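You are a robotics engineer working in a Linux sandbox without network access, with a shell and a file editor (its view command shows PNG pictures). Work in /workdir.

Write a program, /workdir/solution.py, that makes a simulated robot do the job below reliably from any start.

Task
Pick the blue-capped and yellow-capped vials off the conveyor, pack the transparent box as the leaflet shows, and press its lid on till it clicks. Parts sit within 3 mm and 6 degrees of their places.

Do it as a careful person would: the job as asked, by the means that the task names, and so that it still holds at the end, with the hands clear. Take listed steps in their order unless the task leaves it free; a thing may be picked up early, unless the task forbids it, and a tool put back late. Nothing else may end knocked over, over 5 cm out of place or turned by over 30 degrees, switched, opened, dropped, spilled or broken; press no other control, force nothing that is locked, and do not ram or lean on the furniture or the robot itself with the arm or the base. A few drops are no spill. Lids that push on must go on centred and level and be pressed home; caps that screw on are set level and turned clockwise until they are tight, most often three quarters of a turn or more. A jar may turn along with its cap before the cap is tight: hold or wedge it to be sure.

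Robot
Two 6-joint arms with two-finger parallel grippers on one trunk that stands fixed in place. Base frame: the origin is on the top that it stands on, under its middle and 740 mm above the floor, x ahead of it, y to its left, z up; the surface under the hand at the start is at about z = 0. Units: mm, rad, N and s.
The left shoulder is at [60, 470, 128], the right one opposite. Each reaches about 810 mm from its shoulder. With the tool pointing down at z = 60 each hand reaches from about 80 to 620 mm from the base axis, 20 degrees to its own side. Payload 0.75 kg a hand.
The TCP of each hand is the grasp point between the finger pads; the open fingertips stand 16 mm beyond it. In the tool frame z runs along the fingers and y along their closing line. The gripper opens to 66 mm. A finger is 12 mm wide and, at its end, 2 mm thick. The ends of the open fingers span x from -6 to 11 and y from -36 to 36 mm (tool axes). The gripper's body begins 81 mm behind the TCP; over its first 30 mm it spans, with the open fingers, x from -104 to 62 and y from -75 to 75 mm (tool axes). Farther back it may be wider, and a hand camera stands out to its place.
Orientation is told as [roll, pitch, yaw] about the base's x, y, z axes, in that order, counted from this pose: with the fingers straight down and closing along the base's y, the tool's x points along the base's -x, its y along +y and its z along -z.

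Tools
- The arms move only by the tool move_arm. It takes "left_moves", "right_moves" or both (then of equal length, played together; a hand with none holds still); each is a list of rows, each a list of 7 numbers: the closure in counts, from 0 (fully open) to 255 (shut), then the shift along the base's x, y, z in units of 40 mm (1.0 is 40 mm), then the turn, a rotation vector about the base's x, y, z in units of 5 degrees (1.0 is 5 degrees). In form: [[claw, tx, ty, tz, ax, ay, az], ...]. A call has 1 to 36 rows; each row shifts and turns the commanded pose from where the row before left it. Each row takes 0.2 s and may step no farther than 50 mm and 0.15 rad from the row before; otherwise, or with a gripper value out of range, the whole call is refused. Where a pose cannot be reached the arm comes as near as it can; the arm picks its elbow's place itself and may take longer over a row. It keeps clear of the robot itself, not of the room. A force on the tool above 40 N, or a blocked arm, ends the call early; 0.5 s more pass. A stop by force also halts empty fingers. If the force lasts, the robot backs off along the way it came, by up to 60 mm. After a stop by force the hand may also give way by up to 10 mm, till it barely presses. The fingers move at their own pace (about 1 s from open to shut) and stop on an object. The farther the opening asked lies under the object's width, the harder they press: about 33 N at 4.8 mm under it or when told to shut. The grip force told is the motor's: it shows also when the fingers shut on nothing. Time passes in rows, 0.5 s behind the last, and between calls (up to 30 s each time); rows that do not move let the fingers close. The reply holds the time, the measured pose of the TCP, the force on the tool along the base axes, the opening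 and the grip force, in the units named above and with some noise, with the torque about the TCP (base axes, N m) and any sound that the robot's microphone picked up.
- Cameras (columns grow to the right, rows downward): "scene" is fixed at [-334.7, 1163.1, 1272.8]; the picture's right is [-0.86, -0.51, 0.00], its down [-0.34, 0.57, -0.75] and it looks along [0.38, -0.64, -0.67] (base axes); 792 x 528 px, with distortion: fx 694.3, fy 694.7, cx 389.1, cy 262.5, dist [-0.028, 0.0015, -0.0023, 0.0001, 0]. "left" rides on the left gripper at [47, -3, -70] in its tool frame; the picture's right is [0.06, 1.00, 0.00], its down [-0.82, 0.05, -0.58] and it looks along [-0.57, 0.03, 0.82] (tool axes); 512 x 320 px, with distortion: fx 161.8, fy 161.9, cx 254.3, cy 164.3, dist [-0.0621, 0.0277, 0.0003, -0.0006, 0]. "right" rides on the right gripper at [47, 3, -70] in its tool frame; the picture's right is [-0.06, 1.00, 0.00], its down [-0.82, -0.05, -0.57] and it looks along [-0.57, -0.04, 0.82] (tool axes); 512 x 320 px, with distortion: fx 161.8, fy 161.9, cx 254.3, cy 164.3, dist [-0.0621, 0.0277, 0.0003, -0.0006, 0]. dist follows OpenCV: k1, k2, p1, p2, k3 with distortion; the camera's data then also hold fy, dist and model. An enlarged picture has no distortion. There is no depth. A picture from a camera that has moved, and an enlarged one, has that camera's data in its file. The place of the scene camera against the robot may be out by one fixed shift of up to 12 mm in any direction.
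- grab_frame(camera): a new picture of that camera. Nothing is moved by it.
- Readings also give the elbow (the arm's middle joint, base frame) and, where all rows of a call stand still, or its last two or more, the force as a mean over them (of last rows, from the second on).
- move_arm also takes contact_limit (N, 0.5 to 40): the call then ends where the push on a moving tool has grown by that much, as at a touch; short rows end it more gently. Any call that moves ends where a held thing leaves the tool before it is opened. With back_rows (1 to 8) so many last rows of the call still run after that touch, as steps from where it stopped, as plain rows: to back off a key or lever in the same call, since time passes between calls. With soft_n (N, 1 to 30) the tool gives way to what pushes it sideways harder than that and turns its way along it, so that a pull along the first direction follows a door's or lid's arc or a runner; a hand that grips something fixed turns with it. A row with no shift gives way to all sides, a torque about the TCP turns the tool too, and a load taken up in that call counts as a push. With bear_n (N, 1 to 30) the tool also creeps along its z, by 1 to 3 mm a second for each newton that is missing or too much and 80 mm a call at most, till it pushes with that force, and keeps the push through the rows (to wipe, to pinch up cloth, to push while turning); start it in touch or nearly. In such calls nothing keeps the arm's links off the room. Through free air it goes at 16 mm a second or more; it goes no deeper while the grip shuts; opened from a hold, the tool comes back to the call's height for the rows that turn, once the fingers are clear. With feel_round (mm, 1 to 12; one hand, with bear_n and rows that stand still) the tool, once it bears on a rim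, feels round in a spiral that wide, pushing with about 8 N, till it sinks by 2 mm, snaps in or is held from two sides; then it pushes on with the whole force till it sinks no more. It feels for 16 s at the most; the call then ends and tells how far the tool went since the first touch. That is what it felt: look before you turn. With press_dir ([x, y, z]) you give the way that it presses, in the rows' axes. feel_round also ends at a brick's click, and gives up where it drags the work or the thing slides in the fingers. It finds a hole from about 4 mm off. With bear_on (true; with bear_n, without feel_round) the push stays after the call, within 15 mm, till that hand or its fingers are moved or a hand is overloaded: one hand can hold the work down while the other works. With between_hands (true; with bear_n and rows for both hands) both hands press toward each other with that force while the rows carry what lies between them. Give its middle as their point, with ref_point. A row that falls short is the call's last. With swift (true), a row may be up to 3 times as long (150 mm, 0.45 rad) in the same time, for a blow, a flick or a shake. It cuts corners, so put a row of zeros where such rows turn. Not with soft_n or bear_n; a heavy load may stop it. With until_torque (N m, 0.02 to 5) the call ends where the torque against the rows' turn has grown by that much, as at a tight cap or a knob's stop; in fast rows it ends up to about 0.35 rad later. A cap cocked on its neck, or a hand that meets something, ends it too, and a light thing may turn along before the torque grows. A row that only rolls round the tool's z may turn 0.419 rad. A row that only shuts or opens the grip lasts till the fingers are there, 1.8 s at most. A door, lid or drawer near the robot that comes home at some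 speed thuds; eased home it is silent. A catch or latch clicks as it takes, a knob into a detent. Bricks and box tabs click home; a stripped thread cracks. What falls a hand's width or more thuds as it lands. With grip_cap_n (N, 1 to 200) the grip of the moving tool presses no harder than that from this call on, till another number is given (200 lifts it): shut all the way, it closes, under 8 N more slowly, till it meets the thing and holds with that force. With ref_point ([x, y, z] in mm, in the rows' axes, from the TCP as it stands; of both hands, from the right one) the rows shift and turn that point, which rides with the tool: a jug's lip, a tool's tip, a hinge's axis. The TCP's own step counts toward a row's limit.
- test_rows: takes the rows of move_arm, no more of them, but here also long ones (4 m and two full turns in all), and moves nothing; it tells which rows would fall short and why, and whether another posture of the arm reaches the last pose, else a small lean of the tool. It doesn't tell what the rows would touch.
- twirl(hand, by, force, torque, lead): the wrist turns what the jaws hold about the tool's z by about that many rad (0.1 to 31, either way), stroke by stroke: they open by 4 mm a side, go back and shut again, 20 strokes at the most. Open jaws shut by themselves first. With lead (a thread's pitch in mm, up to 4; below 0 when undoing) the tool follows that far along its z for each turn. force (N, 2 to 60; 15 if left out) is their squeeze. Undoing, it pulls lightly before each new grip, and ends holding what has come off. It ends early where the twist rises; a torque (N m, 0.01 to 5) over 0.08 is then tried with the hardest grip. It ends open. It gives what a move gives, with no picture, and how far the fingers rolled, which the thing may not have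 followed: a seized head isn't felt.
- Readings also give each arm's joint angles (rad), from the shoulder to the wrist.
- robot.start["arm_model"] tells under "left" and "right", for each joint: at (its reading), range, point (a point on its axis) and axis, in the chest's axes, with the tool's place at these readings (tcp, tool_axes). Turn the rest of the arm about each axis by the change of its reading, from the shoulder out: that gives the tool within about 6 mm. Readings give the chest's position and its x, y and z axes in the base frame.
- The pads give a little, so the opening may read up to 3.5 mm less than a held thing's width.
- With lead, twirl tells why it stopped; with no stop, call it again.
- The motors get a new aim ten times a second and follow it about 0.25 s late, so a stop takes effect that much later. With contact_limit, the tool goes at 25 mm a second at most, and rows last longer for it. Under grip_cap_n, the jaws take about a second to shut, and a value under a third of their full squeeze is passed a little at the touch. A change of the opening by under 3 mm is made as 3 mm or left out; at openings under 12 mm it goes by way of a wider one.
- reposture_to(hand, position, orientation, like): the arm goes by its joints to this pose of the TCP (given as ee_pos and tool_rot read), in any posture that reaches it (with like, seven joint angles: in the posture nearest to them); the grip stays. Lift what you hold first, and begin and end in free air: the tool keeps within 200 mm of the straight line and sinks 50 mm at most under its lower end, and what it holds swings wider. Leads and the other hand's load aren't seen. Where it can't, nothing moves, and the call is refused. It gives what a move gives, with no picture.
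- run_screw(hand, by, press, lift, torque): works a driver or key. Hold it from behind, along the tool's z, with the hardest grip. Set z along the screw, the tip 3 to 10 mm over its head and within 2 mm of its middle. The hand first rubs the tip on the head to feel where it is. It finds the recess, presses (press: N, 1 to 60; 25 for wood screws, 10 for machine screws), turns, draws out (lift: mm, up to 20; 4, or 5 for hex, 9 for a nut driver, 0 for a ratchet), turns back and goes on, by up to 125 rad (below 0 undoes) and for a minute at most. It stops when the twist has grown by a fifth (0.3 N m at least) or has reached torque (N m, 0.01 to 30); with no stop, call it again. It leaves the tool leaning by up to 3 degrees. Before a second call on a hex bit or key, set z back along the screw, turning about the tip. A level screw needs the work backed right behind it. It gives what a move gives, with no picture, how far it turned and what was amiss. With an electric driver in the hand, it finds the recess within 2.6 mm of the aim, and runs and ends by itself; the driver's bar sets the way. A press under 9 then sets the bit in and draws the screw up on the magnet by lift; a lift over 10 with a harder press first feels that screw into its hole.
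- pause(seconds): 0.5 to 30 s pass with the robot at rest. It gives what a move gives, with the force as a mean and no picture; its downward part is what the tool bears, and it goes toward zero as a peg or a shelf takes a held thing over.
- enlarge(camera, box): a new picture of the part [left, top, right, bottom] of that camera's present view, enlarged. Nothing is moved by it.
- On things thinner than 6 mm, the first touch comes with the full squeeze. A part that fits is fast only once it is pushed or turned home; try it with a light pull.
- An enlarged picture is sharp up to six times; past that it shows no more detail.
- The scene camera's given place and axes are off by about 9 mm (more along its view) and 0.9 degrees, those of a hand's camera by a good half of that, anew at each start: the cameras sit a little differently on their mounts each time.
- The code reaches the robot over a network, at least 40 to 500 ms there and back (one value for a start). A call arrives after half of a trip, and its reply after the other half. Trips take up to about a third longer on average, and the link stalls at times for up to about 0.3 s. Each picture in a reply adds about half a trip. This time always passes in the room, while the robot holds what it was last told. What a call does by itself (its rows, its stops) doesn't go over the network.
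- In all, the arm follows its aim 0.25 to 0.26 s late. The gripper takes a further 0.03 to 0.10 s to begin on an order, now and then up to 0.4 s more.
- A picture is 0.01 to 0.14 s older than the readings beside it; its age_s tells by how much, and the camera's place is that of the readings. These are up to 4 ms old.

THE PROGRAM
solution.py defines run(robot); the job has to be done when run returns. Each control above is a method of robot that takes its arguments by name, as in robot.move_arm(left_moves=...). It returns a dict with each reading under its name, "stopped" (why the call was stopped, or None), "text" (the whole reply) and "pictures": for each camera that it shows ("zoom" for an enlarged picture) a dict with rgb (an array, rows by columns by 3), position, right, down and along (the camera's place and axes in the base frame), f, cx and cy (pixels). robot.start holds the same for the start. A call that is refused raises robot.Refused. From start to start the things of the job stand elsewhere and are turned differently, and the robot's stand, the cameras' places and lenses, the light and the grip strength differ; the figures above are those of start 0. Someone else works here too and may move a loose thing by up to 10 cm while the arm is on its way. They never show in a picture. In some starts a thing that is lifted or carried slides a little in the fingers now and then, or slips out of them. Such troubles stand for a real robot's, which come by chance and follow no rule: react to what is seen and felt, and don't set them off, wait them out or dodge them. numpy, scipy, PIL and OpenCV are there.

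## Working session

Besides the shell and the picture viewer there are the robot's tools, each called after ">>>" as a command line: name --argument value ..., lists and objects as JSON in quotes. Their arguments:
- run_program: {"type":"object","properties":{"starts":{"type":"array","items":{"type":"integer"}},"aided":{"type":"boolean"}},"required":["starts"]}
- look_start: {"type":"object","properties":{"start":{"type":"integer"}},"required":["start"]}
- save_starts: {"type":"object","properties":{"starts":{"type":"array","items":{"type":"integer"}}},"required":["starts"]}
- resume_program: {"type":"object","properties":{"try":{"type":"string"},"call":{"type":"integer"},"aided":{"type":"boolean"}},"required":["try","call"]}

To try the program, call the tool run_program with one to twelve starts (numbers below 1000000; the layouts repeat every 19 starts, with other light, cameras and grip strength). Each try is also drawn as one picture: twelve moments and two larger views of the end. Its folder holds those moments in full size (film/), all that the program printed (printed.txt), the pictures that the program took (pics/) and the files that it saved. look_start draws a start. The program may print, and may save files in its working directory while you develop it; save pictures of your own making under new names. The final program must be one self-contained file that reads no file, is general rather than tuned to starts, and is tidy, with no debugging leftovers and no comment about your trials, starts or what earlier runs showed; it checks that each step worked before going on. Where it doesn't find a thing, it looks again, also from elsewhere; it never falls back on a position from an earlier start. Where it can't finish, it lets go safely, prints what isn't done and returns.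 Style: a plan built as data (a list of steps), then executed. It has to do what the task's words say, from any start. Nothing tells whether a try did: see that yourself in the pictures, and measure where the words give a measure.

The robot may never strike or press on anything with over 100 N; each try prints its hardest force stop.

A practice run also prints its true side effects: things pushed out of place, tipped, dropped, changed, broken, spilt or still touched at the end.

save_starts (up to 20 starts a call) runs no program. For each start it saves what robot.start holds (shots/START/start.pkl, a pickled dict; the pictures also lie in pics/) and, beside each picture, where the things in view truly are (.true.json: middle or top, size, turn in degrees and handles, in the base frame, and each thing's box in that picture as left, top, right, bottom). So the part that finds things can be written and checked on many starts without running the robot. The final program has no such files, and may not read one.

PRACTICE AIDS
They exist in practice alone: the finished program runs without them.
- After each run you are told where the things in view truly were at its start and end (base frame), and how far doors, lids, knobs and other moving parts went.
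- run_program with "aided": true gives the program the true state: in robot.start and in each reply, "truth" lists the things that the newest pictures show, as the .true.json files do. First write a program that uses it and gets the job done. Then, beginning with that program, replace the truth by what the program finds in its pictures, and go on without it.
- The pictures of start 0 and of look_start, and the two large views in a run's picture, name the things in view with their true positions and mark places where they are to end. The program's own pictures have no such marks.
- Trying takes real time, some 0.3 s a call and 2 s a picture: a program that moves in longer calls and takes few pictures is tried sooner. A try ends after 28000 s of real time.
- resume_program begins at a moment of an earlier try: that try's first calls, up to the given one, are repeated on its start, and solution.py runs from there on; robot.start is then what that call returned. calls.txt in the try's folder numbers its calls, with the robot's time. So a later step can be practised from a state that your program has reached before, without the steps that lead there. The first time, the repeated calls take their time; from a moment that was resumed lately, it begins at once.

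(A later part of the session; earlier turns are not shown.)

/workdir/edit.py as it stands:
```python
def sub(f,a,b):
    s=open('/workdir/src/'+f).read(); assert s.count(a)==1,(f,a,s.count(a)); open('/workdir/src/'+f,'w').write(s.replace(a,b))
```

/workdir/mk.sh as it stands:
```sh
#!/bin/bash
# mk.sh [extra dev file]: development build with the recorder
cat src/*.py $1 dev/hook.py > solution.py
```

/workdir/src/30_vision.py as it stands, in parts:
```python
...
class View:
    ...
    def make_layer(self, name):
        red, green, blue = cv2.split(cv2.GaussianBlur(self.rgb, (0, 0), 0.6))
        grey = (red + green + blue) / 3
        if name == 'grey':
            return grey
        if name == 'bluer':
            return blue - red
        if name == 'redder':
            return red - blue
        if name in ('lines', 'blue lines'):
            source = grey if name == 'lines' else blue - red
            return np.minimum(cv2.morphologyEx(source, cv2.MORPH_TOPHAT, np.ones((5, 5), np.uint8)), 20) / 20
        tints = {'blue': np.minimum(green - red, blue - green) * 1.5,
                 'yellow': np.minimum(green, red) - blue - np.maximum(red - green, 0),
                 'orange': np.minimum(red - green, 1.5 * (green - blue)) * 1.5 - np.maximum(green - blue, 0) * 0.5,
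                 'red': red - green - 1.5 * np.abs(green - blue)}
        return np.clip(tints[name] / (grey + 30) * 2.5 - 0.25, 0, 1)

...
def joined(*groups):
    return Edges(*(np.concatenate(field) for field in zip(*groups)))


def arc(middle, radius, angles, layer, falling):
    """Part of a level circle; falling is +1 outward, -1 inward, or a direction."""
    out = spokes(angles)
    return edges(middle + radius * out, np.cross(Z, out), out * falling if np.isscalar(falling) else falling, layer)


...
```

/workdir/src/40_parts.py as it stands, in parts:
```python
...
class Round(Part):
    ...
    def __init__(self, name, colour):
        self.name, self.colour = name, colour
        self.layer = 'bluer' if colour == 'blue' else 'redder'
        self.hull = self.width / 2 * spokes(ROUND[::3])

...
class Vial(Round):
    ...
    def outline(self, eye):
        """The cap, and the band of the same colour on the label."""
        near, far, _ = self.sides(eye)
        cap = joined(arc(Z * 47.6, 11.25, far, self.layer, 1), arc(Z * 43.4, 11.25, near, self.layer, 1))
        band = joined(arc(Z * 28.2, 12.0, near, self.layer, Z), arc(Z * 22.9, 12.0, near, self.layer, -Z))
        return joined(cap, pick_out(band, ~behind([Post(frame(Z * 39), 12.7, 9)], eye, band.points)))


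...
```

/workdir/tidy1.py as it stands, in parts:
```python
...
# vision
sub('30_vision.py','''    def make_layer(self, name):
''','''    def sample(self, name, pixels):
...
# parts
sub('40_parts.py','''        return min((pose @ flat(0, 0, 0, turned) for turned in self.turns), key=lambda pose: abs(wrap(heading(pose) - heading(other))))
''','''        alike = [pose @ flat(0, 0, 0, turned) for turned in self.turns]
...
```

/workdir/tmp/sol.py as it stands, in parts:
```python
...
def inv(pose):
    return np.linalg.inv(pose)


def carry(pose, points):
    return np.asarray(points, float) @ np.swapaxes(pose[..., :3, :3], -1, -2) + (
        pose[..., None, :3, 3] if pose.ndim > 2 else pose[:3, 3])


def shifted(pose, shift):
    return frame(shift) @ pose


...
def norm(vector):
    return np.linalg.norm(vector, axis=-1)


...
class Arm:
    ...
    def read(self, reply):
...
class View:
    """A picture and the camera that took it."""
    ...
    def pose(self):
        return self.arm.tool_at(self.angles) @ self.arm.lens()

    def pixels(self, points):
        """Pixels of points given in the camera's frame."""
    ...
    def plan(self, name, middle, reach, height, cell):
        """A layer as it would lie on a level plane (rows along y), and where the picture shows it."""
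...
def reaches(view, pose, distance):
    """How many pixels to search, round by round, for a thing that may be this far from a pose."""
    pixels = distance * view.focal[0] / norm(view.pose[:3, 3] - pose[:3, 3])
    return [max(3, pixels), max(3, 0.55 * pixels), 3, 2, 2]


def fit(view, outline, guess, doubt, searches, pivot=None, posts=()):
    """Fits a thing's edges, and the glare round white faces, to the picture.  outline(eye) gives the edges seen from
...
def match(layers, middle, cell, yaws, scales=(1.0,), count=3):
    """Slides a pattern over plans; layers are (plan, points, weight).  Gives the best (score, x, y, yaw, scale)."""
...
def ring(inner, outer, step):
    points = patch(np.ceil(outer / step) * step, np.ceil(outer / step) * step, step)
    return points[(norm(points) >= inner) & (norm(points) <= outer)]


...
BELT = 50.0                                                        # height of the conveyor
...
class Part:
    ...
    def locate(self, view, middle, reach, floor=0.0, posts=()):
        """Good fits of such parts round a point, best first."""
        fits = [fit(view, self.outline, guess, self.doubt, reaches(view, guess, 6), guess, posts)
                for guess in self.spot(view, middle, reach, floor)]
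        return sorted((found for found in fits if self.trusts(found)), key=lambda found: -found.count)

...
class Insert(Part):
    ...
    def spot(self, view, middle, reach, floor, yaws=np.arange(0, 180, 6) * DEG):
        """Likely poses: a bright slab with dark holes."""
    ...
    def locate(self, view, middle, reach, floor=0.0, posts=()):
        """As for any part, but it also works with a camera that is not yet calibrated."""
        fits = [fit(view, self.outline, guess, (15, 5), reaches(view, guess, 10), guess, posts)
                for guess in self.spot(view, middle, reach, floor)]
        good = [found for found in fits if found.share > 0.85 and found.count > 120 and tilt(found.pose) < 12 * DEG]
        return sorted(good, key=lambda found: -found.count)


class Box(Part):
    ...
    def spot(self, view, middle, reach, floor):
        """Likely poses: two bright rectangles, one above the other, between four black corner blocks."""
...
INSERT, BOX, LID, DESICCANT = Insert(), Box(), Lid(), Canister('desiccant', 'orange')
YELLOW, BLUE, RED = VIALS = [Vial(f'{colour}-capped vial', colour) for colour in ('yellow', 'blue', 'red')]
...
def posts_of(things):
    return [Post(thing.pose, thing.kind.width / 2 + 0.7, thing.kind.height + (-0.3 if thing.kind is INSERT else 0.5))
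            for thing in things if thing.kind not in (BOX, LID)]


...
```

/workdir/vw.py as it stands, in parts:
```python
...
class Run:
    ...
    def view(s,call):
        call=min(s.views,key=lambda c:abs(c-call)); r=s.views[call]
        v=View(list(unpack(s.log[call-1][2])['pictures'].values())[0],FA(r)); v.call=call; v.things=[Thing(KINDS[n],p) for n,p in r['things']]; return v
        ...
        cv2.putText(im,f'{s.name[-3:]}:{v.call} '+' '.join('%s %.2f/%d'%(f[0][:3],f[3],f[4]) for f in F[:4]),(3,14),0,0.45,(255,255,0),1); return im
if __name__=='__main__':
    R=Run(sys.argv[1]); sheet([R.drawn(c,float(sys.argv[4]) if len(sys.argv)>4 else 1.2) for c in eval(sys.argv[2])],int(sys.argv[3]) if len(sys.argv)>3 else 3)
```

```bash
cd /workdir && cp solution.py old/solution_final_033.py && cp -r src old/src_033 && ./mk.sh && echo ok
```

```text
ok
```

>>> run_program --starts '[506]'

```text
start 506: the program ran to its end; ended at 1496 s after 788 calls; force stops 0; side effects: none; picture: runs/034_start506/film.png
truly, at the start (base frame, mm): vial insert middle [274.0, 366.0, 19.0], turned -179.0 degrees; blue-capped sample vial middle [440.0, 397.0, 74.0], turned 173.0 degrees; blue-capped sample vial middle [428.0, 511.0, 74.0], turned -13.0 degrees; yellow-capped solvent vial middle [426.0, 315.0, 74.0], turned -135.0 degrees; blue-capped sample vial middle [425.0, 266.0, 74.0], turned 143.0 degrees; blue-capped sample vial middle [424.0, 205.0, 74.0], turned -52.0 degrees; yellow-capped solvent vial middle [429.0, 133.0, 74.0], turned -91.0 degrees; blue-capped sample vial middle [430.0, 90.0, 74.0], turned -82.0 degrees; blue-capped sample vial middle [434.0, -46.0, 74.0], turned -117.0 degrees; yellow-capped solvent vial middle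 [439.0, -363.0, 74.0], turned -120.0 degrees; blue-capped sample vial middle [429.0, -152.0, 74.0], turned -92.0 degrees; yellow-capped solvent vial middle [428.0, -287.0, 74.0], turned -125.0 degrees; desiccant canister middle [522.0, -36.0, 16.0], turned 13.0 degrees; transparent lid middle [206.0, -254.0, 16.0], turned -166.0 degrees; red-capped sample vial middle [434.0, 16.0, 74.0], turned -134.0 degrees; large transparent box middle [275.0, 75.0, 31.0], turned -90.0 degrees
truly, at the end (base frame, mm): vial insert middle [273.0, 76.0, 23.0], turned 90.0 degrees; blue-capped sample vial middle [233.0, 122.0, 31.0], turned -170.0 degrees; blue-capped sample vial middle [428.0, 511.0, 74.0], turned -13.0 degrees; yellow-capped solvent vial middle [273.0, 122.0, 31.0], turned -165.0 degrees; blue-capped sample vial middle [315.0, 162.0, 31.0], turned 81.0 degrees; blue-capped sample vial middle [232.0, 162.0, 31.0], turned -112.0 degrees; yellow-capped solvent vial middle [275.0, 162.0, 31.0], turned -137.0 degrees; blue-capped sample vial middle [315.0, 31.0, 31.0], turned -66.0 degrees; blue-capped sample vial middle [313.0, -11.0, 31.0], turned -178.0 degrees; yellow-capped solvent vial middle [273.0, 30.0, 31.0], turned -75.0 degrees; blue-capped sample vial middle [232.0, 31.0, 31.0], turned -122.0 degrees; blue-capped sample vial middle [233.0, -10.0, 31.0], turned -33.0 degrees; yellow-capped solvent vial middle [273.0, -11.0, 31.0], turned -65.0 degrees; transparent lid middle [206.0, -254.0, 16.0], turned -166.0 degrees; large transparent box middle [275.0, 75.0, 31.0], turned -90.0 degrees
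put the insert into the box: the insert is no longer where it was
put blue-capped vial 8 into an outer row: the blue-capped vial is nowhere to be seen
put blue-capped vial 8 into an outer row: the blue-capped vial is nowhere to be seen
put blue-capped vial 8 into an outer row: the blue-capped vial is nowhere to be seen
put blue-capped vial 8 into an outer row: the blue-capped vial is nowhere to be seen
Not done: put blue-capped vial 8 into an outer row; put the desiccant into the middle of the insert; press the lid on till it clicks
real 850 s, cpu 97 s, calls 788, pictures 296
```

```bash
cd /workdir && grep -n -E "survey|STEP|TROUBLE" runs/034_start506/log.txt | cut -c1-330 | head -50
```

```text
1:[0] STEP 0 find the insert and calibrate the arm beside it
12:[22] STEP 1 find the box
17:[30] STEP 2 put the insert into the box
22:[36] TROUBLE the insert is no longer where it was
23:[38] STEP 2 put the insert into the box
49:[75] STEP 3 calibrate the other arm
59:[94] STEP 4 put yellow-capped vial 1 into the middle row
60:[104] survey [('y', 423, 315), ('y', 426, 131), ('b', 427, 91), ('b', 431, -47), ('r', 431, 17), ('y', 436, -363), ('y', 425, -287), ('b', 426, -151), ('b', 424, -224)]
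82:[130] STEP 5 put yellow-capped vial 2 into the middle row
102:[157] STEP 6 put yellow-capped vial 3 into the middle row
123:[184] STEP 7 put yellow-capped vial 4 into the middle row
143:[210] STEP 8 put blue-capped vial 1 into an outer row
144:[219] survey [('y', 272, 30), ('y', 273, 120), ('y', 272, -11), ('y', 273, 161), ('b', 427, 91), ('b', 431, -47), ('r', 431, 16), ('b', 426, -151), ('b', 424, -224)]
166:[245] STEP 9 put blue-capped vial 2 into an outer row
167:[255] survey [('y', 272, 30), ('y', 273, 120), ('y', 272, -11), ('y', 273, 161), ('b', 313, -11), ('b', 423, 265), ('b', 422, 204), ('b', 428, 91), ('r', 431, 17), ('b', 426, -151), ('b', 424, -225)]
186:[279] STEP 10 put blue-capped vial 3 into an outer row
187:[289] survey [('y', 272, 30), ('y', 273, 120), ('y', 272, -11), ('y', 273, 161), ('b', 313, -11), ('b', 313, 30), ('b', 423, 265), ('b', 422, 204), ('r', 431, 17), ('b', 426, -151), ('b', 424, -224)]
208:[314] STEP 11 put blue-capped vial 4 into an outer row
209:[325] survey [('y', 272, 30), ('y', 273, 120), ('y', 272, -11), ('y', 273, 161), ('b', 313, -11), ('b', 313, 30), ('b', 423, 265), ('b', 231, 31), ('b', 438, 395), ('b', 422, 204), ('r', 431, 16), ('b', 424, -225)]
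229:[349] STEP 12 put blue-capped vial 5 into an outer row
230:[359] survey [('y', 272, 30), ('y', 273, 120), ('y', 272, -11), ('y', 273, 161), ('b', 313, -11), ('b', 313, 30), ('b', 231, 31), ('b', 231, -10), ('b', 437, 395), ('b', 422, 204), ('b', 423, 265), ('r', 431, 16)]
248:[382] STEP 13 put blue-capped vial 6 into an outer row
249:[391] survey [('y', 272, 30), ('y', 273, 120), ('y', 272, -11), ('y', 273, 161), ('b', 313, -11), ('b', 313, 30), ('b', 231, 31), ('b', 231, -10), ('b', 437, 395), ('b', 423, 265), ('b', 232, 162), ('r', 431, 17)]
268:[415] STEP 14 put blue-capped vial 7 into an outer row
269:[425] survey [('y', 272, 30), ('y', 273, 120), ('y', 272, -11), ('y', 273, 161), ('b', 313, -11), ('b', 313, 30), ('b', 231, 31), ('b', 231, -10), ('b', 437, 395), ('b', 232, 162), ('b', 314, 161), ('r', 431, 16)]
290:[451] STEP 15 put blue-capped vial 8 into an outer row
291:[461] survey [('y', 272, 30), ('y', 273, 120), ('y', 272, -11), ('y', 273, 161), ('b', 313, -11), ('b', 313, 30), ('b', 231, 31), ('b', 231, -10), ('b', 232, 162), ('b', 314, 161), ('b', 232, 121), ('r', 431, 16)]
293:[533] TROUBLE the blue-capped vial is nowhere to be seen
294:[534] STEP 15 put blue-capped vial 8 into an outer row
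295:[544] survey [('y', 272, 30), ('y', 273, 120), ('y', 272, -11), ('y', 273, 161), ('b', 313, -11), ('b', 313, 30), ('b', 231, 31), ('b', 231, -10), ('b', 232, 162), ('b', 314, 161), ('b', 232, 121), ('r', 431, 17)]
297:[618] TROUBLE the blue-capped vial is nowhere to be seen
298:[619] STEP 15 put blue-capped vial 8 into an outer row
299:[629] survey [('y', 272, 30), ('y', 273, 120), ('y', 272, -11), ('y', 273, 161), ('b', 313, -11), ('b', 313, 30), ('b', 231, 31), ('b', 231, -10), ('b', 232, 162), ('b', 314, 161), ('b', 232, 121), ('r', 431, 16)]
301:[703] TROUBLE the blue-capped vial is nowhere to be seen
302:[704] STEP 15 put blue-capped vial 8 into an outer row
303:[714] survey [('y', 272, 30), ('y', 273, 120), ('y', 272, -11), ('y', 273, 161), ('b', 313, -11), ('b', 313, 30), ('b', 231, 31), ('b', 231, -10), ('b', 232, 162), ('b', 314, 161), ('b', 232, 121), ('r', 431, 17)]
305:[786] TROUBLE the blue-capped vial is nowhere to be seen
306:[787] STEP 18 take the hands clear
```

```bash
cd /workdir && python vw.py 034_506 "[96,99,453,456]" 2 1.3
```

```text
(no output)
```

View /workdir/tmp/v.png

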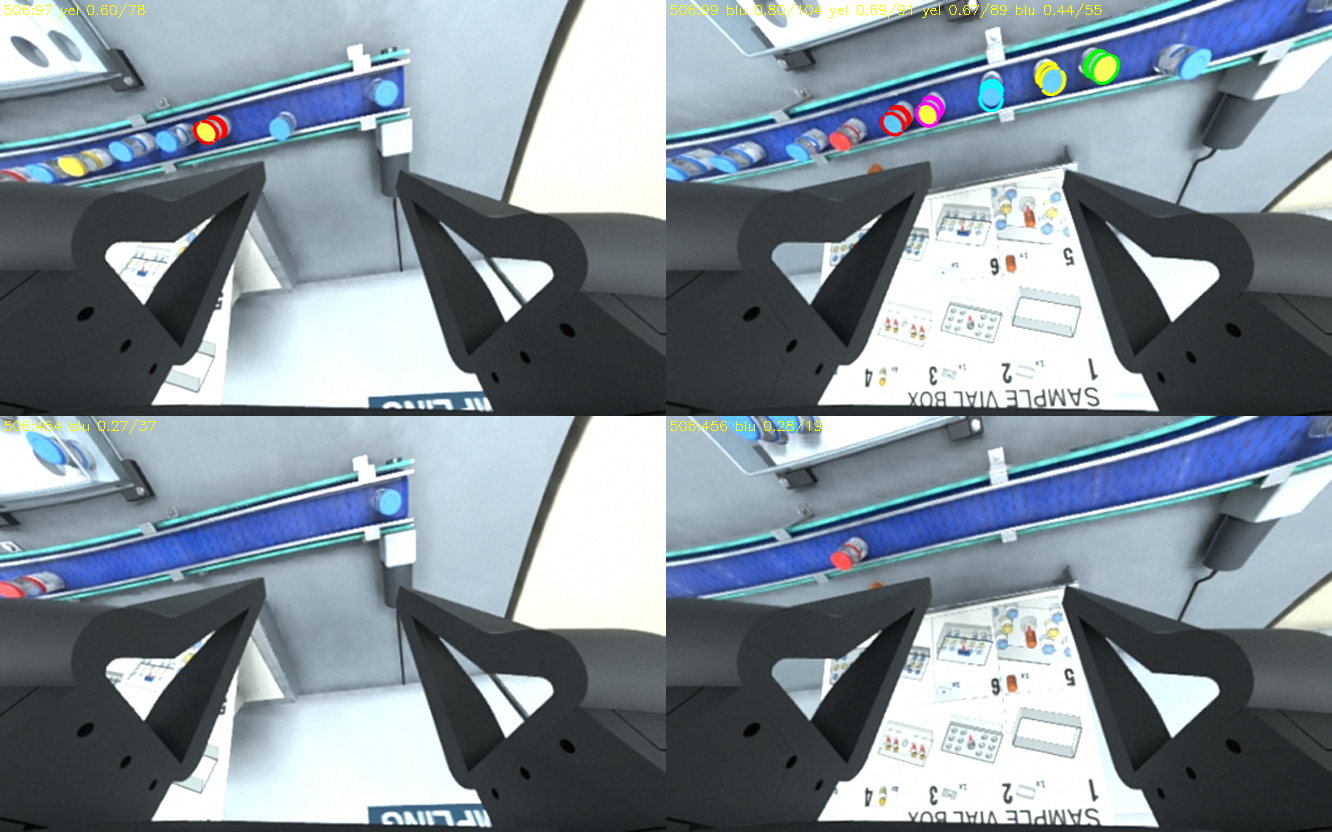

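```bash
cd /workdir && ls -d runs/*/views.pkl | sed 's/_start.*//' | uniq -c; nproc; cat > lay.py <<'EOF'
from vw import *
import sol, re, os
from multiprocessing import Pool
om=View.make_layer
def ml(s,name):
    r,g,b=cv2.split(cv2.GaussianBlur(s.rgb,(0,0),0.6))
    if name=='gr': return 2*(g-r)
    if name=='mn': return 2*np.minimum(g-r,b-g)
    if name=='mix': return (b-r)*0.5+(g-r)
    if name=='mn2': return np.minimum(2*(g-r),b-r)
    return om(s,name)
View.make_layer=ml
L=['bluer','gr','mn','mix','mn2']
def job(d):
    R=Run(d.split('/')[-2]); out=[]
    log=open(os.path.dirname(d)+'/log.txt').read()
    ends=[int(x) for x in re.findall(r'\[(\d+)\] survey',log)][:3]
    calls=sorted(R.views)
    for e in ends:
        for c in [c for c in calls if c<=e][-4:]:
            v=R.view(c); box=[t for t in v.things if t.kind is BOX][0]
            cx=box.place[0]+155
            ray=v.pose[:3,:3]@np.array([0,-0.2,1.]); 
            k=[c2 for c2 in calls if c2<=e][-4:].index(c)
            place=np.array([cx,box.place[1]+(380,130,-130,-380)[k],98.])
            for g in BLUE.spot(v,place,180,BELT):
                if abs(g[0,3]-cx)>22: continue
                row=[]
                for l in L:
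                    BLUE.layer=l
                    f=fit(v,BLUE.outline,g,BLUE.doubt,reaches(v,g,6),g); row.append((f.share,f.count,*f.pose[:3,3]))
                out.append((R.name,c,v.arm.side,g[:3,3],np.array(row)))
    return out
if __name__=='__main__':
    ds=sorted(d for r in ('024','026','032','034') for d in glob.glob(f'/workdir/runs/{r}_*/views.pkl'))
    with Pool(8) as p: O=sum(p.map(job,ds),[])
    pickle.dump(O,open('tmp/lay.pkl','wb'))
    A=np.array([o[4] for o in O]); print(len(O))
    for i,l in enumerate(L):
        ok=(A[:,i,0]>0.5)&(A[:,i,1]>=30)
        print(l,'trusted %.3f'%ok.mean(),'share pct',np.percentile(A[:,i,0],[1,5,25,50,75]),'dz',np.percentile(A[ok,i,4]-50,[5,50,95]),'dxy',np.percentile(norm(A[ok,i,2:4]-A[ok,0,2:4]),[50,95]))
EOF
export OMP_NUM_THREADS=1 OPENBLAS_NUM_THREADS=1; time python lay.py
python - <<'EOF'
from vw import *
R=Run('034_506'); v=R.view(454)
print(v.rgb[66,298],v.rgb[75,230],v.rgb[80,250])
EOF
```

```text
     12 runs/023
     12 runs/024
      1 runs/025
     12 runs/026
     12 runs/032
      1 runs/034
2
445
bluer trusted 0.966 share pct [0.3  0.53 0.61 0.72 0.77] dz [-1.45 -0.89  0.21] dxy [0. 0.]
gr trusted 0.847 share pct [0.25 0.4  0.53 0.62 0.71] dz [-1.56 -1.08 -0.15] dxy [0.28 0.84]
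mn trusted 0.955 share pct [0.24 0.51 0.57 0.63 0.69] dz [-1.49 -0.84  0.16] dxy [0.25 0.83]
mix trusted 0.930 share pct [0.32 0.46 0.58 0.69 0.76] dz [-1.56 -0.99 -0.11] dxy [0.16 0.46]
mn2 trusted 0.951 share pct [0.24 0.51 0.58 0.64 0.71] dz [-1.54 -0.97  0.03] dxy [0.25 0.79]
[127. 220. 255.] [ 88. 115. 209.] [ 72. 102. 203.]
real	0m40.946s
user	1m14.638s
sys	0m2.435s
```

```bash
cd /workdir && grep -n -E "grasp left blue|measured" runs/034_start506/log.txt | tail -22 | cut -c1-150; python - <<'EOF'
from vw import *
R=Run('034_506')
for c,name,o,pose,share,count in R.fits:
    if name.startswith('blue') and 325<c<451 and R.views[c]['side']=='left' and R.views[c]['load'] is None and norm(pose[:3,3])<200: print(c,'%.2f'%share,count)
EOF
```

```text
104:[162]   measured [-0.14 -0.21 -0.54 -0.02  0.11 -0.  ]
122:[184]   measured [-0.45 -0.68 -0.41 -0.22 -0.01  0.  ]
125:[189]   measured [ 0.36  0.9  -0.28  0.22 -0.13 -0.  ]
142:[210]   measured [-0.37  0.89 -0.98  0.39 -0.04  0.  ]
146:[222]   measured [ 0.12  0.7   0.21  0.05 -0.05  0.  ]
165:[245]   measured [-0.6  -2.38 -0.51  0.13  0.15 -0.  ]
168:[255] grasp left blue-capped vial [427.65  91.32  50.  ] -> [313.22  30.24   7.  ] cost 0.7 lean 20 z 47.3
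169:[259]   measured [-0.39 -2.46 -0.48 -0.12 -0.16  0.  ]
185:[279]   measured [ 1.14 -0.25 -0.39 -0.    0.19 -0.  ]
189:[292]   measured [-0.19 -0.7  -0.02  0.1  -0.16  0.  ]
207:[314]   measured [ 0.47  0.12 -0.35 -0.08  0.03  0.  ]
211:[328]   measured [ 0.26 -0.33 -0.32 -0.09 -0.22  0.  ]
228:[349]   measured [ 1.03 -0.36  0.55 -0.25 -0.03 -0.  ]
231:[359] grasp left blue-capped vial [421.63 204.04  50.  ] -> [231.78 161.59   7.  ] cost 2.2 lean 5 z 51.8
232:[363]   measured [ 0.16 -0.11  0.12 -0.15 -0.12 -0.  ]
247:[382]   measured [-0.58  1.2  -1.33  0.42  0.13  0.  ]
250:[391] grasp left blue-capped vial [423.1  265.06  50.  ] -> [313.78 161.24   7.  ] cost 4.1 lean 10 z 52.4
251:[395]   measured [-0.03 -0.12 -0.11 -0.14 -0.26 -0.  ]
267:[415]   measured [ 0.65 -0.59 -1.58  0.24 -0.13 -0.  ]
270:[425] grasp left blue-capped vial [437.32 395.15  50.  ] -> [231.6  120.59   7.  ] cost 1.2 lean 10 z 46.4
271:[429]   measured [ 0.98  0.62  0.46 -0.23 -0.66  0.  ]
289:[451]   measured [ 0.71  0.91 -0.67 -0.12  0.12 -0.  ]
363 0.87 111
382 0.88 113
395 0.93 119
415 0.95 121
429 0.91 117
```

```bash
cd /workdir && python - <<'EOF'
from vw import *
R=Run('034_506'); ims=[]
for c,box in ((429,None),(454,(270,40,330,90)),(97,(90,70,240,140))):
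    v=R.view(c); rgb=v.rgb
    if box: rgb=rgb[box[1]:box[3],box[0]:box[2]]
    else: rgb=rgb[40:260,150:400]
    r,g,b=cv2.split(rgb)
    row=[rgb]+[np.dstack([np.clip(x+40,0,255)]*3) for x in (b-r,np.minimum(2*(g-r),b-r))]
    ims.append(np.hstack([cv2.resize(np.uint8(x),(420,int(420*x.shape[0]/x.shape[1])),interpolation=cv2.INTER_CUBIC) for x in row]))
cv2.imwrite('tmp/v.png',np.vstack(ims)[...,::-1])
EOF
```

```text
(no output)
```

View /workdir/tmp/v.png

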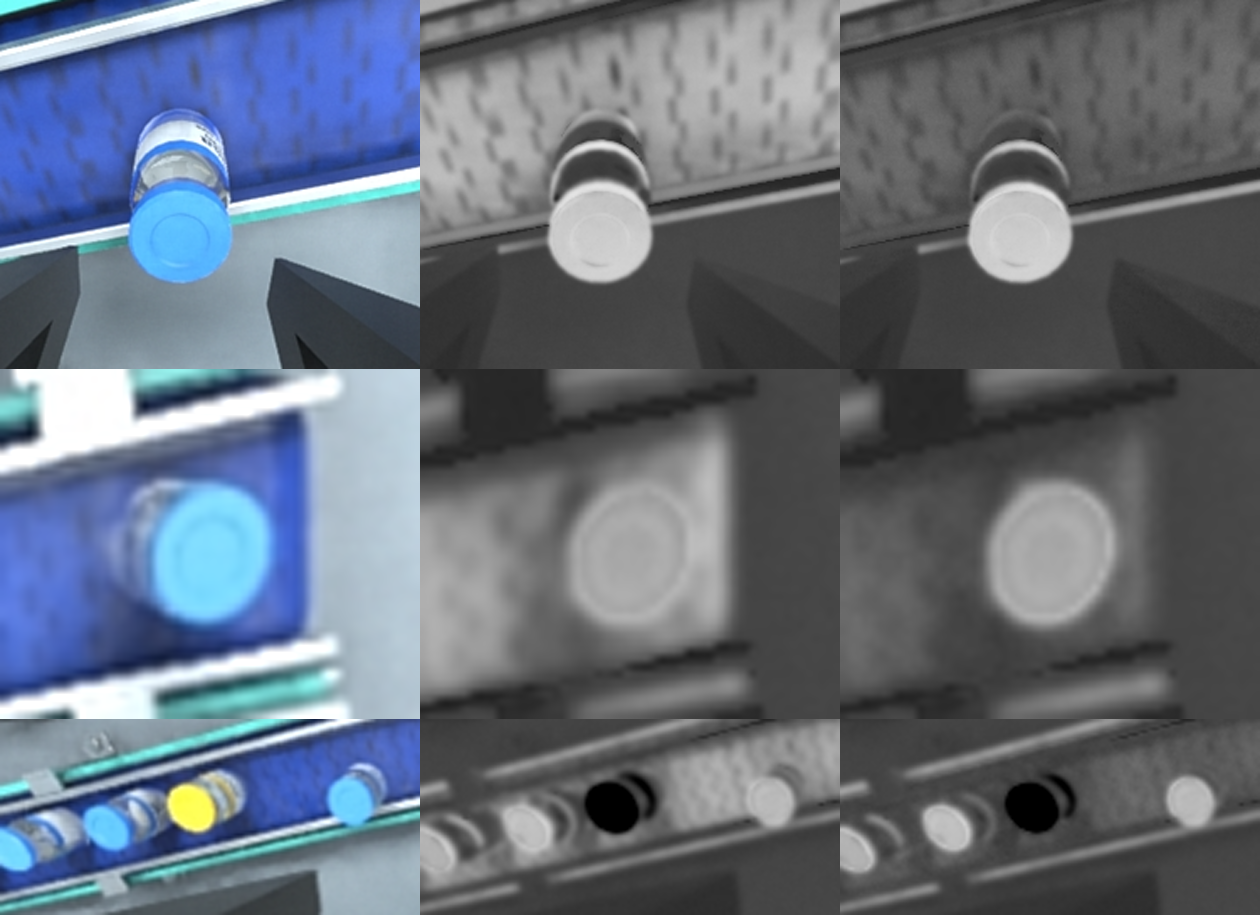

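```bash
cd /workdir && cat > sv.py <<'EOF'
# survey detection over recorded first surveys, with extra gain / cast / blur
from vw import *
import sol, re, os
from multiprocessing import Pool
def alter(rgb,gain,cast,blur):
    x=np.clip(rgb*gain*np.array(cast,np.float32),0,255)
    return cv2.GaussianBlur(x,(0,0),blur) if blur else x
ALT=[(1,(1,1,1),0),(1.3,(1,1,1),0),(1.25,(0.93,1,1.08),0),(0.65,(1,1,1),0),(1,(1.08,1,0.92),0),(1.2,(1,1,1),0.8),(1.2,(0.95,1.06,0.97),0),(0.8,(1.04,0.95,1.04),0.6)]
def job(d):
    R=Run(d.split('/')[-2]); out=[]
    log=open(os.path.dirname(d)+'/log.txt').read()
    e=[int(x) for x in re.findall(r'\[(\d+)\] survey',log)][0]
    calls=[c for c in sorted(R.views) if c<=e][-4:]
    for alt in ALT:
        found={k:[] for k in VIALS}
        for c,y in zip(calls,(380,130,-130,-380)):
            v=R.view(c); v.rgb=np.float32(alter(v.rgb,*alt)); box=[t for t in v.things if t.kind is BOX][0]
            place=np.array([box.place[0]+155,box.place[1]+y,98.])
            for k in VIALS:
                for f in k.locate(v,place,180,BELT):
                    p=f.pose[:3,3]
                    if abs(p[0]-place[0])<20 and all(norm(p[:2]-q[:2])>18 for q in found[k]): found[k].append(p)
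        out.append([len(found[k]) for k in VIALS])
    return R.name,np.array(out)
if __name__=='__main__':
    ds=sorted(d for r in sys.argv[1:] or ('026','032','034') for d in glob.glob(f'/workdir/runs/{r}_*/views.pkl'))
    with Pool(2) as p: O=p.map(job,ds)
    A=np.array([o[1] for o in O])-[4,8,1]
    for i,alt in enumerate(ALT): print(alt,'missing',np.minimum(A[:,i],0).sum(0),'extra',np.maximum(A[:,i],0).sum(0),[O[j][0][-3:] for j in np.nonzero(A[:,i].any(1))[0]][:8])
EOF
export OMP_NUM_THREADS=1 OPENBLAS_NUM_THREADS=1; time python sv.py
```

```text
multiprocessing.pool.RemoteTraceback: 
"""
Traceback (most recent call last):
  File "/workdir/sv.py", line 12, in job
    e=[int(x) for x in re.findall(r'\[(\d+)\] survey',log)][0]
      ~~~~~~~~~~~~~~~~~~~~~~~~~~~~~~~~~~~~~~~~~~~~~~~~~~~~~^^^
IndexError: list index out of range
"""

The above exception was the direct cause of the following exception:

Traceback (most recent call last):
  File "/workdir/sv.py", line 27, in <module>
    with Pool(2) as p: O=p.map(job,ds)
                         ~~~~~^^^^^^^^
IndexError: list index out of range

real	1m50.892s
user	3m10.190s
sys	0m3.862s
```

```bash
cd /workdir && sed -i "s|for d in glob.glob(f'/workdir/runs/{r}_\*/views.pkl'))|for d in glob.glob(f'/workdir/runs/{r}_*/views.pkl') if '026_start208' not in d)|" sv.py && export OMP_NUM_THREADS=1 OPENBLAS_NUM_THREADS=1; time python sv.py
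```

```text
(1, (1, 1, 1), 0) missing [ 0 -5 -2] extra [0 0 0] ['200', '349', '352', '506']
(1.3, (1, 1, 1), 0) missing [ -2 -35   0] extra [0 0 0] ['202', '203', '204', '205', '206', '210', '211', '208']
(1.25, (0.93, 1, 1.08), 0) missing [  0 -32   0] extra [0 0 0] ['202', '203', '204', '205', '206', '210', '211', '208']
(0.65, (1, 1, 1), 0) missing [ 0 -6 -2] extra [0 0 0] ['200', '349', '352', '506']
(1, (1.08, 1, 0.92), 0) missing [ 0 -8 -1] extra [0 0 0] ['200', '349', '352', '371', '388', '506']
(1.2, (1, 1, 1), 0.8) missing [  0 -19  -2] extra [0 0 0] ['200', '202', '209', '211', '208', '349', '352', '371']
(1.2, (0.95, 1.06, 0.97), 0) missing [  0 -19   0] extra [0 2 0] ['202', '204', '206', '210', '211', '208', '349', '352']
(0.8, (1.04, 0.95, 1.04), 0.6) missing [-1 -6 -2] extra [0 0 0] ['200', '209', '349', '352', '371', '506']
real	1m57.448s
user	3m44.137s
sys	0m4.733s
```

```bash
cd /workdir && python - <<'EOF'
from edit import sub
sub('30_vision.py',"""        if name == 'redder':
""","""        if name == 'azure':                     # as 'bluer', but the conveyor's deep blue counts for little
            return np.minimum(blue - red, 2 * (green - red))
        if name == 'redder':
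""")
sub('30_vision.py',"""        tints = {'blue': np.minimum(green - red, blue - green) * 1.5,
""","""        burnt = 3 * np.maximum(blue - 235, 0)   # makes up for the blue that an overexposed picture cuts off
        tints = {'blue': np.minimum(green - red, blue + burnt - green) * 1.5,
""")
sub('40_parts.py',"""        self.layer = 'bluer' if colour == 'blue' else 'redder'
""","""        self.layer, self.top = ('bluer', 'azure') if colour == 'blue' else ('redder', 'redder')
""")
sub('40_parts.py',"""cap = joined(arc(Z * 47.6, 11.25, far, self.layer, 1), arc(Z * 43.4, 11.25, near, self.layer, 1))""",
"""cap = joined(arc(Z * 47.6, 11.25, far, self.top, 1), arc(Z * 43.4, 11.25, near, self.layer, 1))""")
EOF
export OMP_NUM_THREADS=1 OPENBLAS_NUM_THREADS=1; time python sv.py
```

```text
(1, (1, 1, 1), 0) missing [ 0 -3 -2] extra [0 0 0] ['200', '349', '352', '506']
(1.3, (1, 1, 1), 0) missing [ -2 -16   0] extra [0 0 0] ['206', '211', '208', '333', '349', '352', '371', '388']
(1.25, (0.93, 1, 1.08), 0) missing [  0 -14   0] extra [0 0 0] ['211', '349', '371', '388', '391', '506']
(0.65, (1, 1, 1), 0) missing [ 0 -5 -2] extra [0 0 0] ['200', '349', '352', '506']
(1, (1.08, 1, 0.92), 0) missing [ 0 -6 -1] extra [0 0 0] ['200', '352', '388', '506']
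(1.2, (1, 1, 1), 0.8) missing [  0 -13  -2] extra [0 0 0] ['200', '211', '349', '352', '371', '378', '388', '506']
(1.2, (0.95, 1.06, 0.97), 0) missing [  0 -12   0] extra [0 0 0] ['206', '211', '349', '371', '388', '391', '506']
(0.8, (1.04, 0.95, 1.04), 0.6) missing [ -1 -22  -2] extra [0 0 0] ['200', '202', '204', '205', '206', '207', '209', '211']
real	1m54.393s
user	3m41.384s
sys	0m1.925s
```

```bash
cd /workdir && cat > sv2.py <<'EOF'
# spot-only scores of true vials and of false candidates
from sv import *
def job(d):
    R=Run(d.split('/')[-2]); out=[]; cols=[]
    log=open(os.path.dirname(d)+'/log.txt').read()
    e=[int(x) for x in re.findall(r'\[(\d+)\] survey',log)][0]
    calls=[c for c in sorted(R.views) if c<=e][-4:]
    for alt in ALT:
        found={k:[] for k in VIALS}
        for c,y in zip(calls,(380,130,-130,-380)):
            v=R.view(c); v.rgb=np.float32(alter(v.rgb,*alt)); box=[t for t in v.things if t.kind is BOX][0]
            place=np.array([box.place[0]+155,box.place[1]+y,98.])
            for k in VIALS:
                for g in k.spot(v,place,180,BELT):
                    p=g[:3,3]
                    if abs(p[0]-place[0])<20:
                        if all(norm(p[:2]-q[:2])>18 for q in found[k]): found[k].append(p)
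                        if alt is ALT[0]:
                            x,y_=np.round(v.pixels(carry(inv(v.pose),p+Z*47))).astype(int); cols.append((VIALS.index(k),*v.rgb[y_-1:y_+2,x-1:x+2].mean((0,1))))
        out.append([len(found[k]) for k in VIALS])
    return R.name,np.array(out),cols
if __name__=='__main__':
    ds=sorted(d for r in sys.argv[1:] or ('023','024','026','032','034') for d in glob.glob(f'/workdir/runs/{r}_*/views.pkl') if '026_start208' not in d and 'survey' in open(d.replace('views.pkl','log.txt')).read())
    with Pool(2) as p: O=p.map(job,ds)
    A=np.array([o[1] for o in O])-[4,8,1]
    for i,alt in enumerate(ALT): print(alt,'missing',np.minimum(A[:,i],0).sum(0),'extra',np.maximum(A[:,i],0).sum(0),[O[j][0][-3:] for j in np.nonzero(A[:,i].any(1))[0]][:8])
    C=np.array(sum((o[2] for o in O),[]))
    for k in range(3):
        c=C[C[:,0]==k,1:]; s=c.mean(1)+30
        print(VIALS[k].name,len(c),'rgb',*np.percentile(c,[0,2,50,98,100],axis=0).round(),'\n g-r',np.percentile((c[:,1]-c[:,0])/s,[0,2,50,98,100]),'b-g',np.percentile((c[:,2]-c[:,1])/s,[0,2,50,98,100]))
EOF
export OMP_NUM_THREADS=1 OPENBLAS_NUM_THREADS=1; time python sv2.py
```

```text
(1, (1, 1, 1), 0) missing [0 0 0] extra [0 7 0] ['113', '122', '128', '204', '331', '378', '388']
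(1.3, (1, 1, 1), 0) missing [0 0 0] extra [ 0 30  0] ['113', '116', '120', '121', '122', '123', '125', '128']
(1.25, (0.93, 1, 1.08), 0) missing [0 0 0] extra [ 0 45  0] ['113', '115', '116', '118', '119', '120', '121', '122']
(0.65, (1, 1, 1), 0) missing [ 0 -2  0] extra [0 0 0] ['506']
(1, (1.08, 1, 0.92), 0) missing [ 0 -4  0] extra [0 2 1] ['128', '211', '378', '506']
(1.2, (1, 1, 1), 0.8) missing [0 0 0] extra [ 0 17  0] ['113', '120', '121', '122', '123', '128', '131', '200']
(1.2, (0.95, 1.06, 0.97), 0) missing [0 0 0] extra [  0 292   0] ['112', '113', '114', '115', '116', '117', '118', '119']
(0.8, (1.04, 0.95, 1.04), 0.6) missing [0 0 0] extra [0 0 0] []
yellow-capped vial 240 rgb [154. 132.  22.] [168. 145.  25.] [225. 194.  41.] [255. 255.  84.] [255. 255.  97.] 
 g-r [-0.28 -0.25 -0.17  0.    0.01] b-g [-0.95 -0.91 -0.82 -0.71 -0.65]
blue-capped vial 544 rgb [ 26.  46. 103.] [ 39.  88. 155.] [ 66. 140. 230.] [104. 196. 255.] [135. 220. 255.] 
 g-r [0.23 0.34 0.41 0.47 0.52] b-g [0.15 0.27 0.5  0.62 0.7 ]
red-capped vial 48 rgb [163.  50.  45.] [166.  55.  51.] [219.  72.  69.] [250.  83.  85.] [255.  84.  86.] 
 g-r [-1.07 -1.04 -0.98 -0.86 -0.86] b-g [-0.07 -0.07 -0.02  0.03  0.05]
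real	2m17.041s
user	4m19.193s
sys	0m3.063s
```

```bash
cd /workdir && cat > sv3.py <<'EOF'
# close views of blue vials: far arc on 'bluer' against 'azure'
from sv import *
def job(d):
    R=Run(d.split('/')[-2]); out=[]; last={}
    for c,name,o,pose,share,count in R.fits:
        if name.startswith('blue') and norm(pose[:3,3])<200 and share>0.5 and c in R.views: last[c]=pose
    for c,pose in list(last.items())[::3]:
        v=R.view(c); rgb=v.rgb
        if v.focal[0]<250: continue
        g=v.pose@pose; kind=2 if v.arm.load else 0 if g[2,3]>40 else 1
        posts=posts_of([t for t in v.things if norm(t.place[:2]-g[:2,3])>15 or t.kind is INSERT]); row=[]
        for alt in (ALT[0],ALT[2],ALT[7]):
            v.rgb=np.float32(alter(rgb,*alt)); v.layers={}
            for top in ('bluer','azure'):
                BLUE.top=top; s=shifted(g,[1,-0.7,0.5])
                f=fit(v,BLUE.outline,s,BLUE.doubt,reaches(v,s,7),s,posts); row.append((f.share,f.count,*(carry(f.pose,Z*40)-carry(g,Z*40))))
        out.append((kind,row))
    return out
if __name__=='__main__':
    ds=sorted(d for r in ('026','032','034') for d in glob.glob(f'/workdir/runs/{r}_*/views.pkl') if '026_start208' not in d)
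    with Pool(2) as p: O=sum(p.map(job,ds),[])
    K=np.array([o[0] for o in O]); A=np.array([o[1] for o in O])
    for k,n in enumerate(('belt','seated','held')):
        for i in range(6):
            a=A[K==k,i]; print(n,len(a),['bluer','azure'][i%2],i//2,'share',np.percentile(a[:,0],[0,2,10,50]),'move',np.percentile(norm(a[:,2:]),[50,95,100]),'mean',a[:,2:].mean(0))
EOF
export OMP_NUM_THREADS=1 OPENBLAS_NUM_THREADS=1; time python sv3.py
```

```text
belt 72 bluer 0 share [0.8  0.83 0.89 0.94] move [0.04 0.14 0.31] mean [-0.02  0.    0.04]
belt 72 azure 0 share [0.8  0.83 0.88 0.93] move [0.11 0.36 0.45] mean [ 0.01 -0.01 -0.02]
belt 72 bluer 1 share [0.66 0.74 0.81 0.91] move [0.53 1.54 2.06] mean [-0.22  0.01  0.53]
belt 72 azure 1 share [0.72 0.75 0.83 0.91] move [0.14 1.14 1.42] mean [-0.09  0.02  0.2 ]
belt 72 bluer 2 share [0.78 0.8  0.87 0.93] move [0.03 0.16 0.35] mean [-0.02  0.    0.03]
belt 72 azure 2 share [0.75 0.77 0.82 0.9 ] move [0.2  0.52 0.65] mean [ 0.04 -0.02 -0.09]
seated 72 bluer 0 share [0.72 0.81 0.88 0.94] move [0.02 0.13 0.16] mean [ 0.01 -0.   -0.03]
seated 72 azure 0 share [0.73 0.79 0.88 0.94] move [0.21 0.65 0.84] mean [ 0.05 -0.02 -0.22]
seated 72 bluer 1 share [0.75 0.76 0.85 0.91] move [0.11 0.92 0.99] mean [-0.05 -0.03  0.22]
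seated 72 azure 1 share [0.74 0.78 0.83 0.91] move [0.22 0.57 0.86] mean [ 0.03 -0.04 -0.15]
seated 72 bluer 2 share [0.7  0.78 0.85 0.93] move [0.07 0.21 0.24] mean [ 0.03 -0.   -0.07]
seated 72 azure 2 share [0.7  0.79 0.86 0.92] move [0.29 0.63 0.79] mean [ 0.09 -0.02 -0.3 ]
held 310 bluer 0 share [0.5  0.55 0.69 0.99] move [0.04 0.3  2.18] mean [-0.   -0.01  0.  ]
held 310 azure 0 share [0.47 0.54 0.69 0.98] move [0.14 0.51 2.3 ] mean [-0.03 -0.01  0.04]
held 310 bluer 1 share [0.51 0.55 0.72 0.98] move [0.08 0.55 1.99] mean [-0.01 -0.01  0.04]
held 310 azure 1 share [0.51 0.54 0.68 0.94] move [0.2  0.98 2.19] mean [-0.03 -0.02  0.07]
held 310 bluer 2 share [0.42 0.54 0.68 0.99] move [0.04 0.28 2.15] mean [ 0.   -0.02 -0.01]
held 310 azure 2 share [0.45 0.54 0.68 0.98] move [0.1  0.49 2.3 ] mean [ 0.02 -0.02 -0.06]
real	0m39.283s
user	1m13.923s
sys	0m1.385s
```

```bash
cd /workdir && cat > sv4.py <<'EOF'
# the views in which things were found, with extra gain / cast / blur
from sv import *
def job(d):
    R=Run(d.split('/')[-2]); out=[]; seen=set()
    for c,name,p in re.findall(r'\[(\d+)\] found (\w+) \[(.*?)\]',open(os.path.dirname(d)+'/log.txt').read()):
        c=int(c); p=np.array(p.split(),float)
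        if name in seen or c not in R.views or name not in KINDS: continue
        seen.add(name); k=KINDS[name]; v=R.view(c); rgb=v.rgb; row=[]
        for alt in ALT:
            v.rgb=np.float32(alter(rgb,*alt)); v.layers={}
            G=[g for g in k.spot(v,p,70,0.0) if norm(g[:2,3]-p[:2])<40]
            F=[f for f in k.locate(v,p,70) if norm(f.pose[:2,3]-p[:2])<20]
            row.append((len(G)>0,len(F)>0,F[0].share if F else 0))
        out.append((R.name,name,row))
    return out
if __name__=='__main__':
    ds=sorted(d for r in ('026','032','034') for d in glob.glob(f'/workdir/runs/{r}_*/views.pkl'))
    with Pool(2) as p: O=sum(p.map(job,ds),[])
    for n in ('insert','box','desiccant','lid'):
        A=np.array([o[2] for o in O if o[1]==n]); N=[o[0][-3:] for o in O if o[1]==n]
        print(n,len(A),'unspotted',(1-A[:,:,0]).sum(0),'untrusted',(1-A[:,:,1]).sum(0),'shares',np.sort(A[:,0,2])[:6],[N[i] for i in np.nonzero((A[:,:,1]==0).any(1))[0]])
EOF
export OMP_NUM_THREADS=1 OPENBLAS_NUM_THREADS=1; time python sv4.py
```

```text
insert 25 unspotted [0. 0. 0. 0. 0. 0. 0. 0.] untrusted [0. 0. 0. 0. 0. 0. 0. 0.] shares [1. 1. 1. 1. 1. 1.] []
box 24 unspotted [0. 0. 0. 0. 0. 0. 0. 0.] untrusted [0. 0. 0. 0. 0. 1. 0. 1.] shares [0.79 0.81 0.93 0.93 0.96 0.96] ['349']
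desiccant 23 unspotted [0. 0. 1. 1. 0. 1. 3. 1.] untrusted [0. 3. 2. 1. 0. 2. 3. 1.] shares [0.62 0.68 0.71 0.73 0.77 0.86] ['203', '204', 't12', '378', '388']
lid 23 unspotted [0. 0. 0. 0. 0. 0. 0. 0.] untrusted [0. 2. 2. 0. 0. 0. 1. 0.] shares [0.76 0.78 0.79 0.81 0.82 0.82] ['378', '391']
real	6m20.663s
user	12m17.895s
sys	0m1.643s
```

```bash
cd /workdir && python - <<'EOF'
from sv import *
ims=[]
for run,name in (('026_203','desiccant'),('026_204','desiccant'),('032_12','desiccant'),('032_378','desiccant'),('032_388','desiccant'),('032_378','lid'),('032_391','lid'),('032_349','box')):
    R=Run(run); log=open(f'runs/{R.name}/log.txt').read()
    c,p=re.findall(r'\[(\d+)\] found %s \[(.*?)\]'%name,log)[0]; c=int(c); p=np.array(p.split(),float); v=R.view(c)
    x,y=np.round(v.pixels(carry(inv(v.pose),p+Z*20))).astype(int); h=30 if name=='desiccant' else 100
    pad=cv2.copyMakeBorder(v.rgb,h,h,h,h,cv2.BORDER_CONSTANT)
    im=cv2.resize(np.uint8(pad[y:y+2*h,x:x+2*h]),(320,320),interpolation=cv2.INTER_CUBIC); cv2.putText(im,run,(3,14),0,0.5,(255,0,255),1); ims.append(im)
    if name=='desiccant':
        x,y=np.round(v.pixels(carry(inv(v.pose),p+Z*32))).astype(int)
        k=DESICCANT; plan=np.multiply(*v.plan(k.colour,p,40,31,2.0))
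        print(run,p,v.rgb[y,x],'score',match([(plan, ring(0, k.width / 2 - 2.5, 2), 1.0), (plan, ring(16, 20, 2), -0.7)],p,2.0,[0.0])[0][0],'dist',norm(v.pose[:3,3]-p))
cv2.imwrite('tmp/v.png',np.vstack([np.hstack(ims[:4]),np.hstack(ims[4:])])[...,::-1])
EOF
```

```text
026_203 [505.64  16.23   0.  ] [246. 137.  65.] score 0.8983385562896729 dist 359.1811962096973
026_204 [ 430.33 -218.42    0.  ] [166. 124.  81.] score 0.45037052035331726 dist 362.075923911404
032_12 [519.04 -36.02   0.  ] [229. 141.  61.] score 0.8426364660263062 dist 380.389076730493
032_378 [ 61.44 138.64   0.  ] [208. 145. 101.] score 0.7743979692459106 dist 322.6280905362584
032_388 [117.02 -69.81   0.  ] [222. 169. 118.] score 0.7179304361343384 dist 326.0287213938483
```

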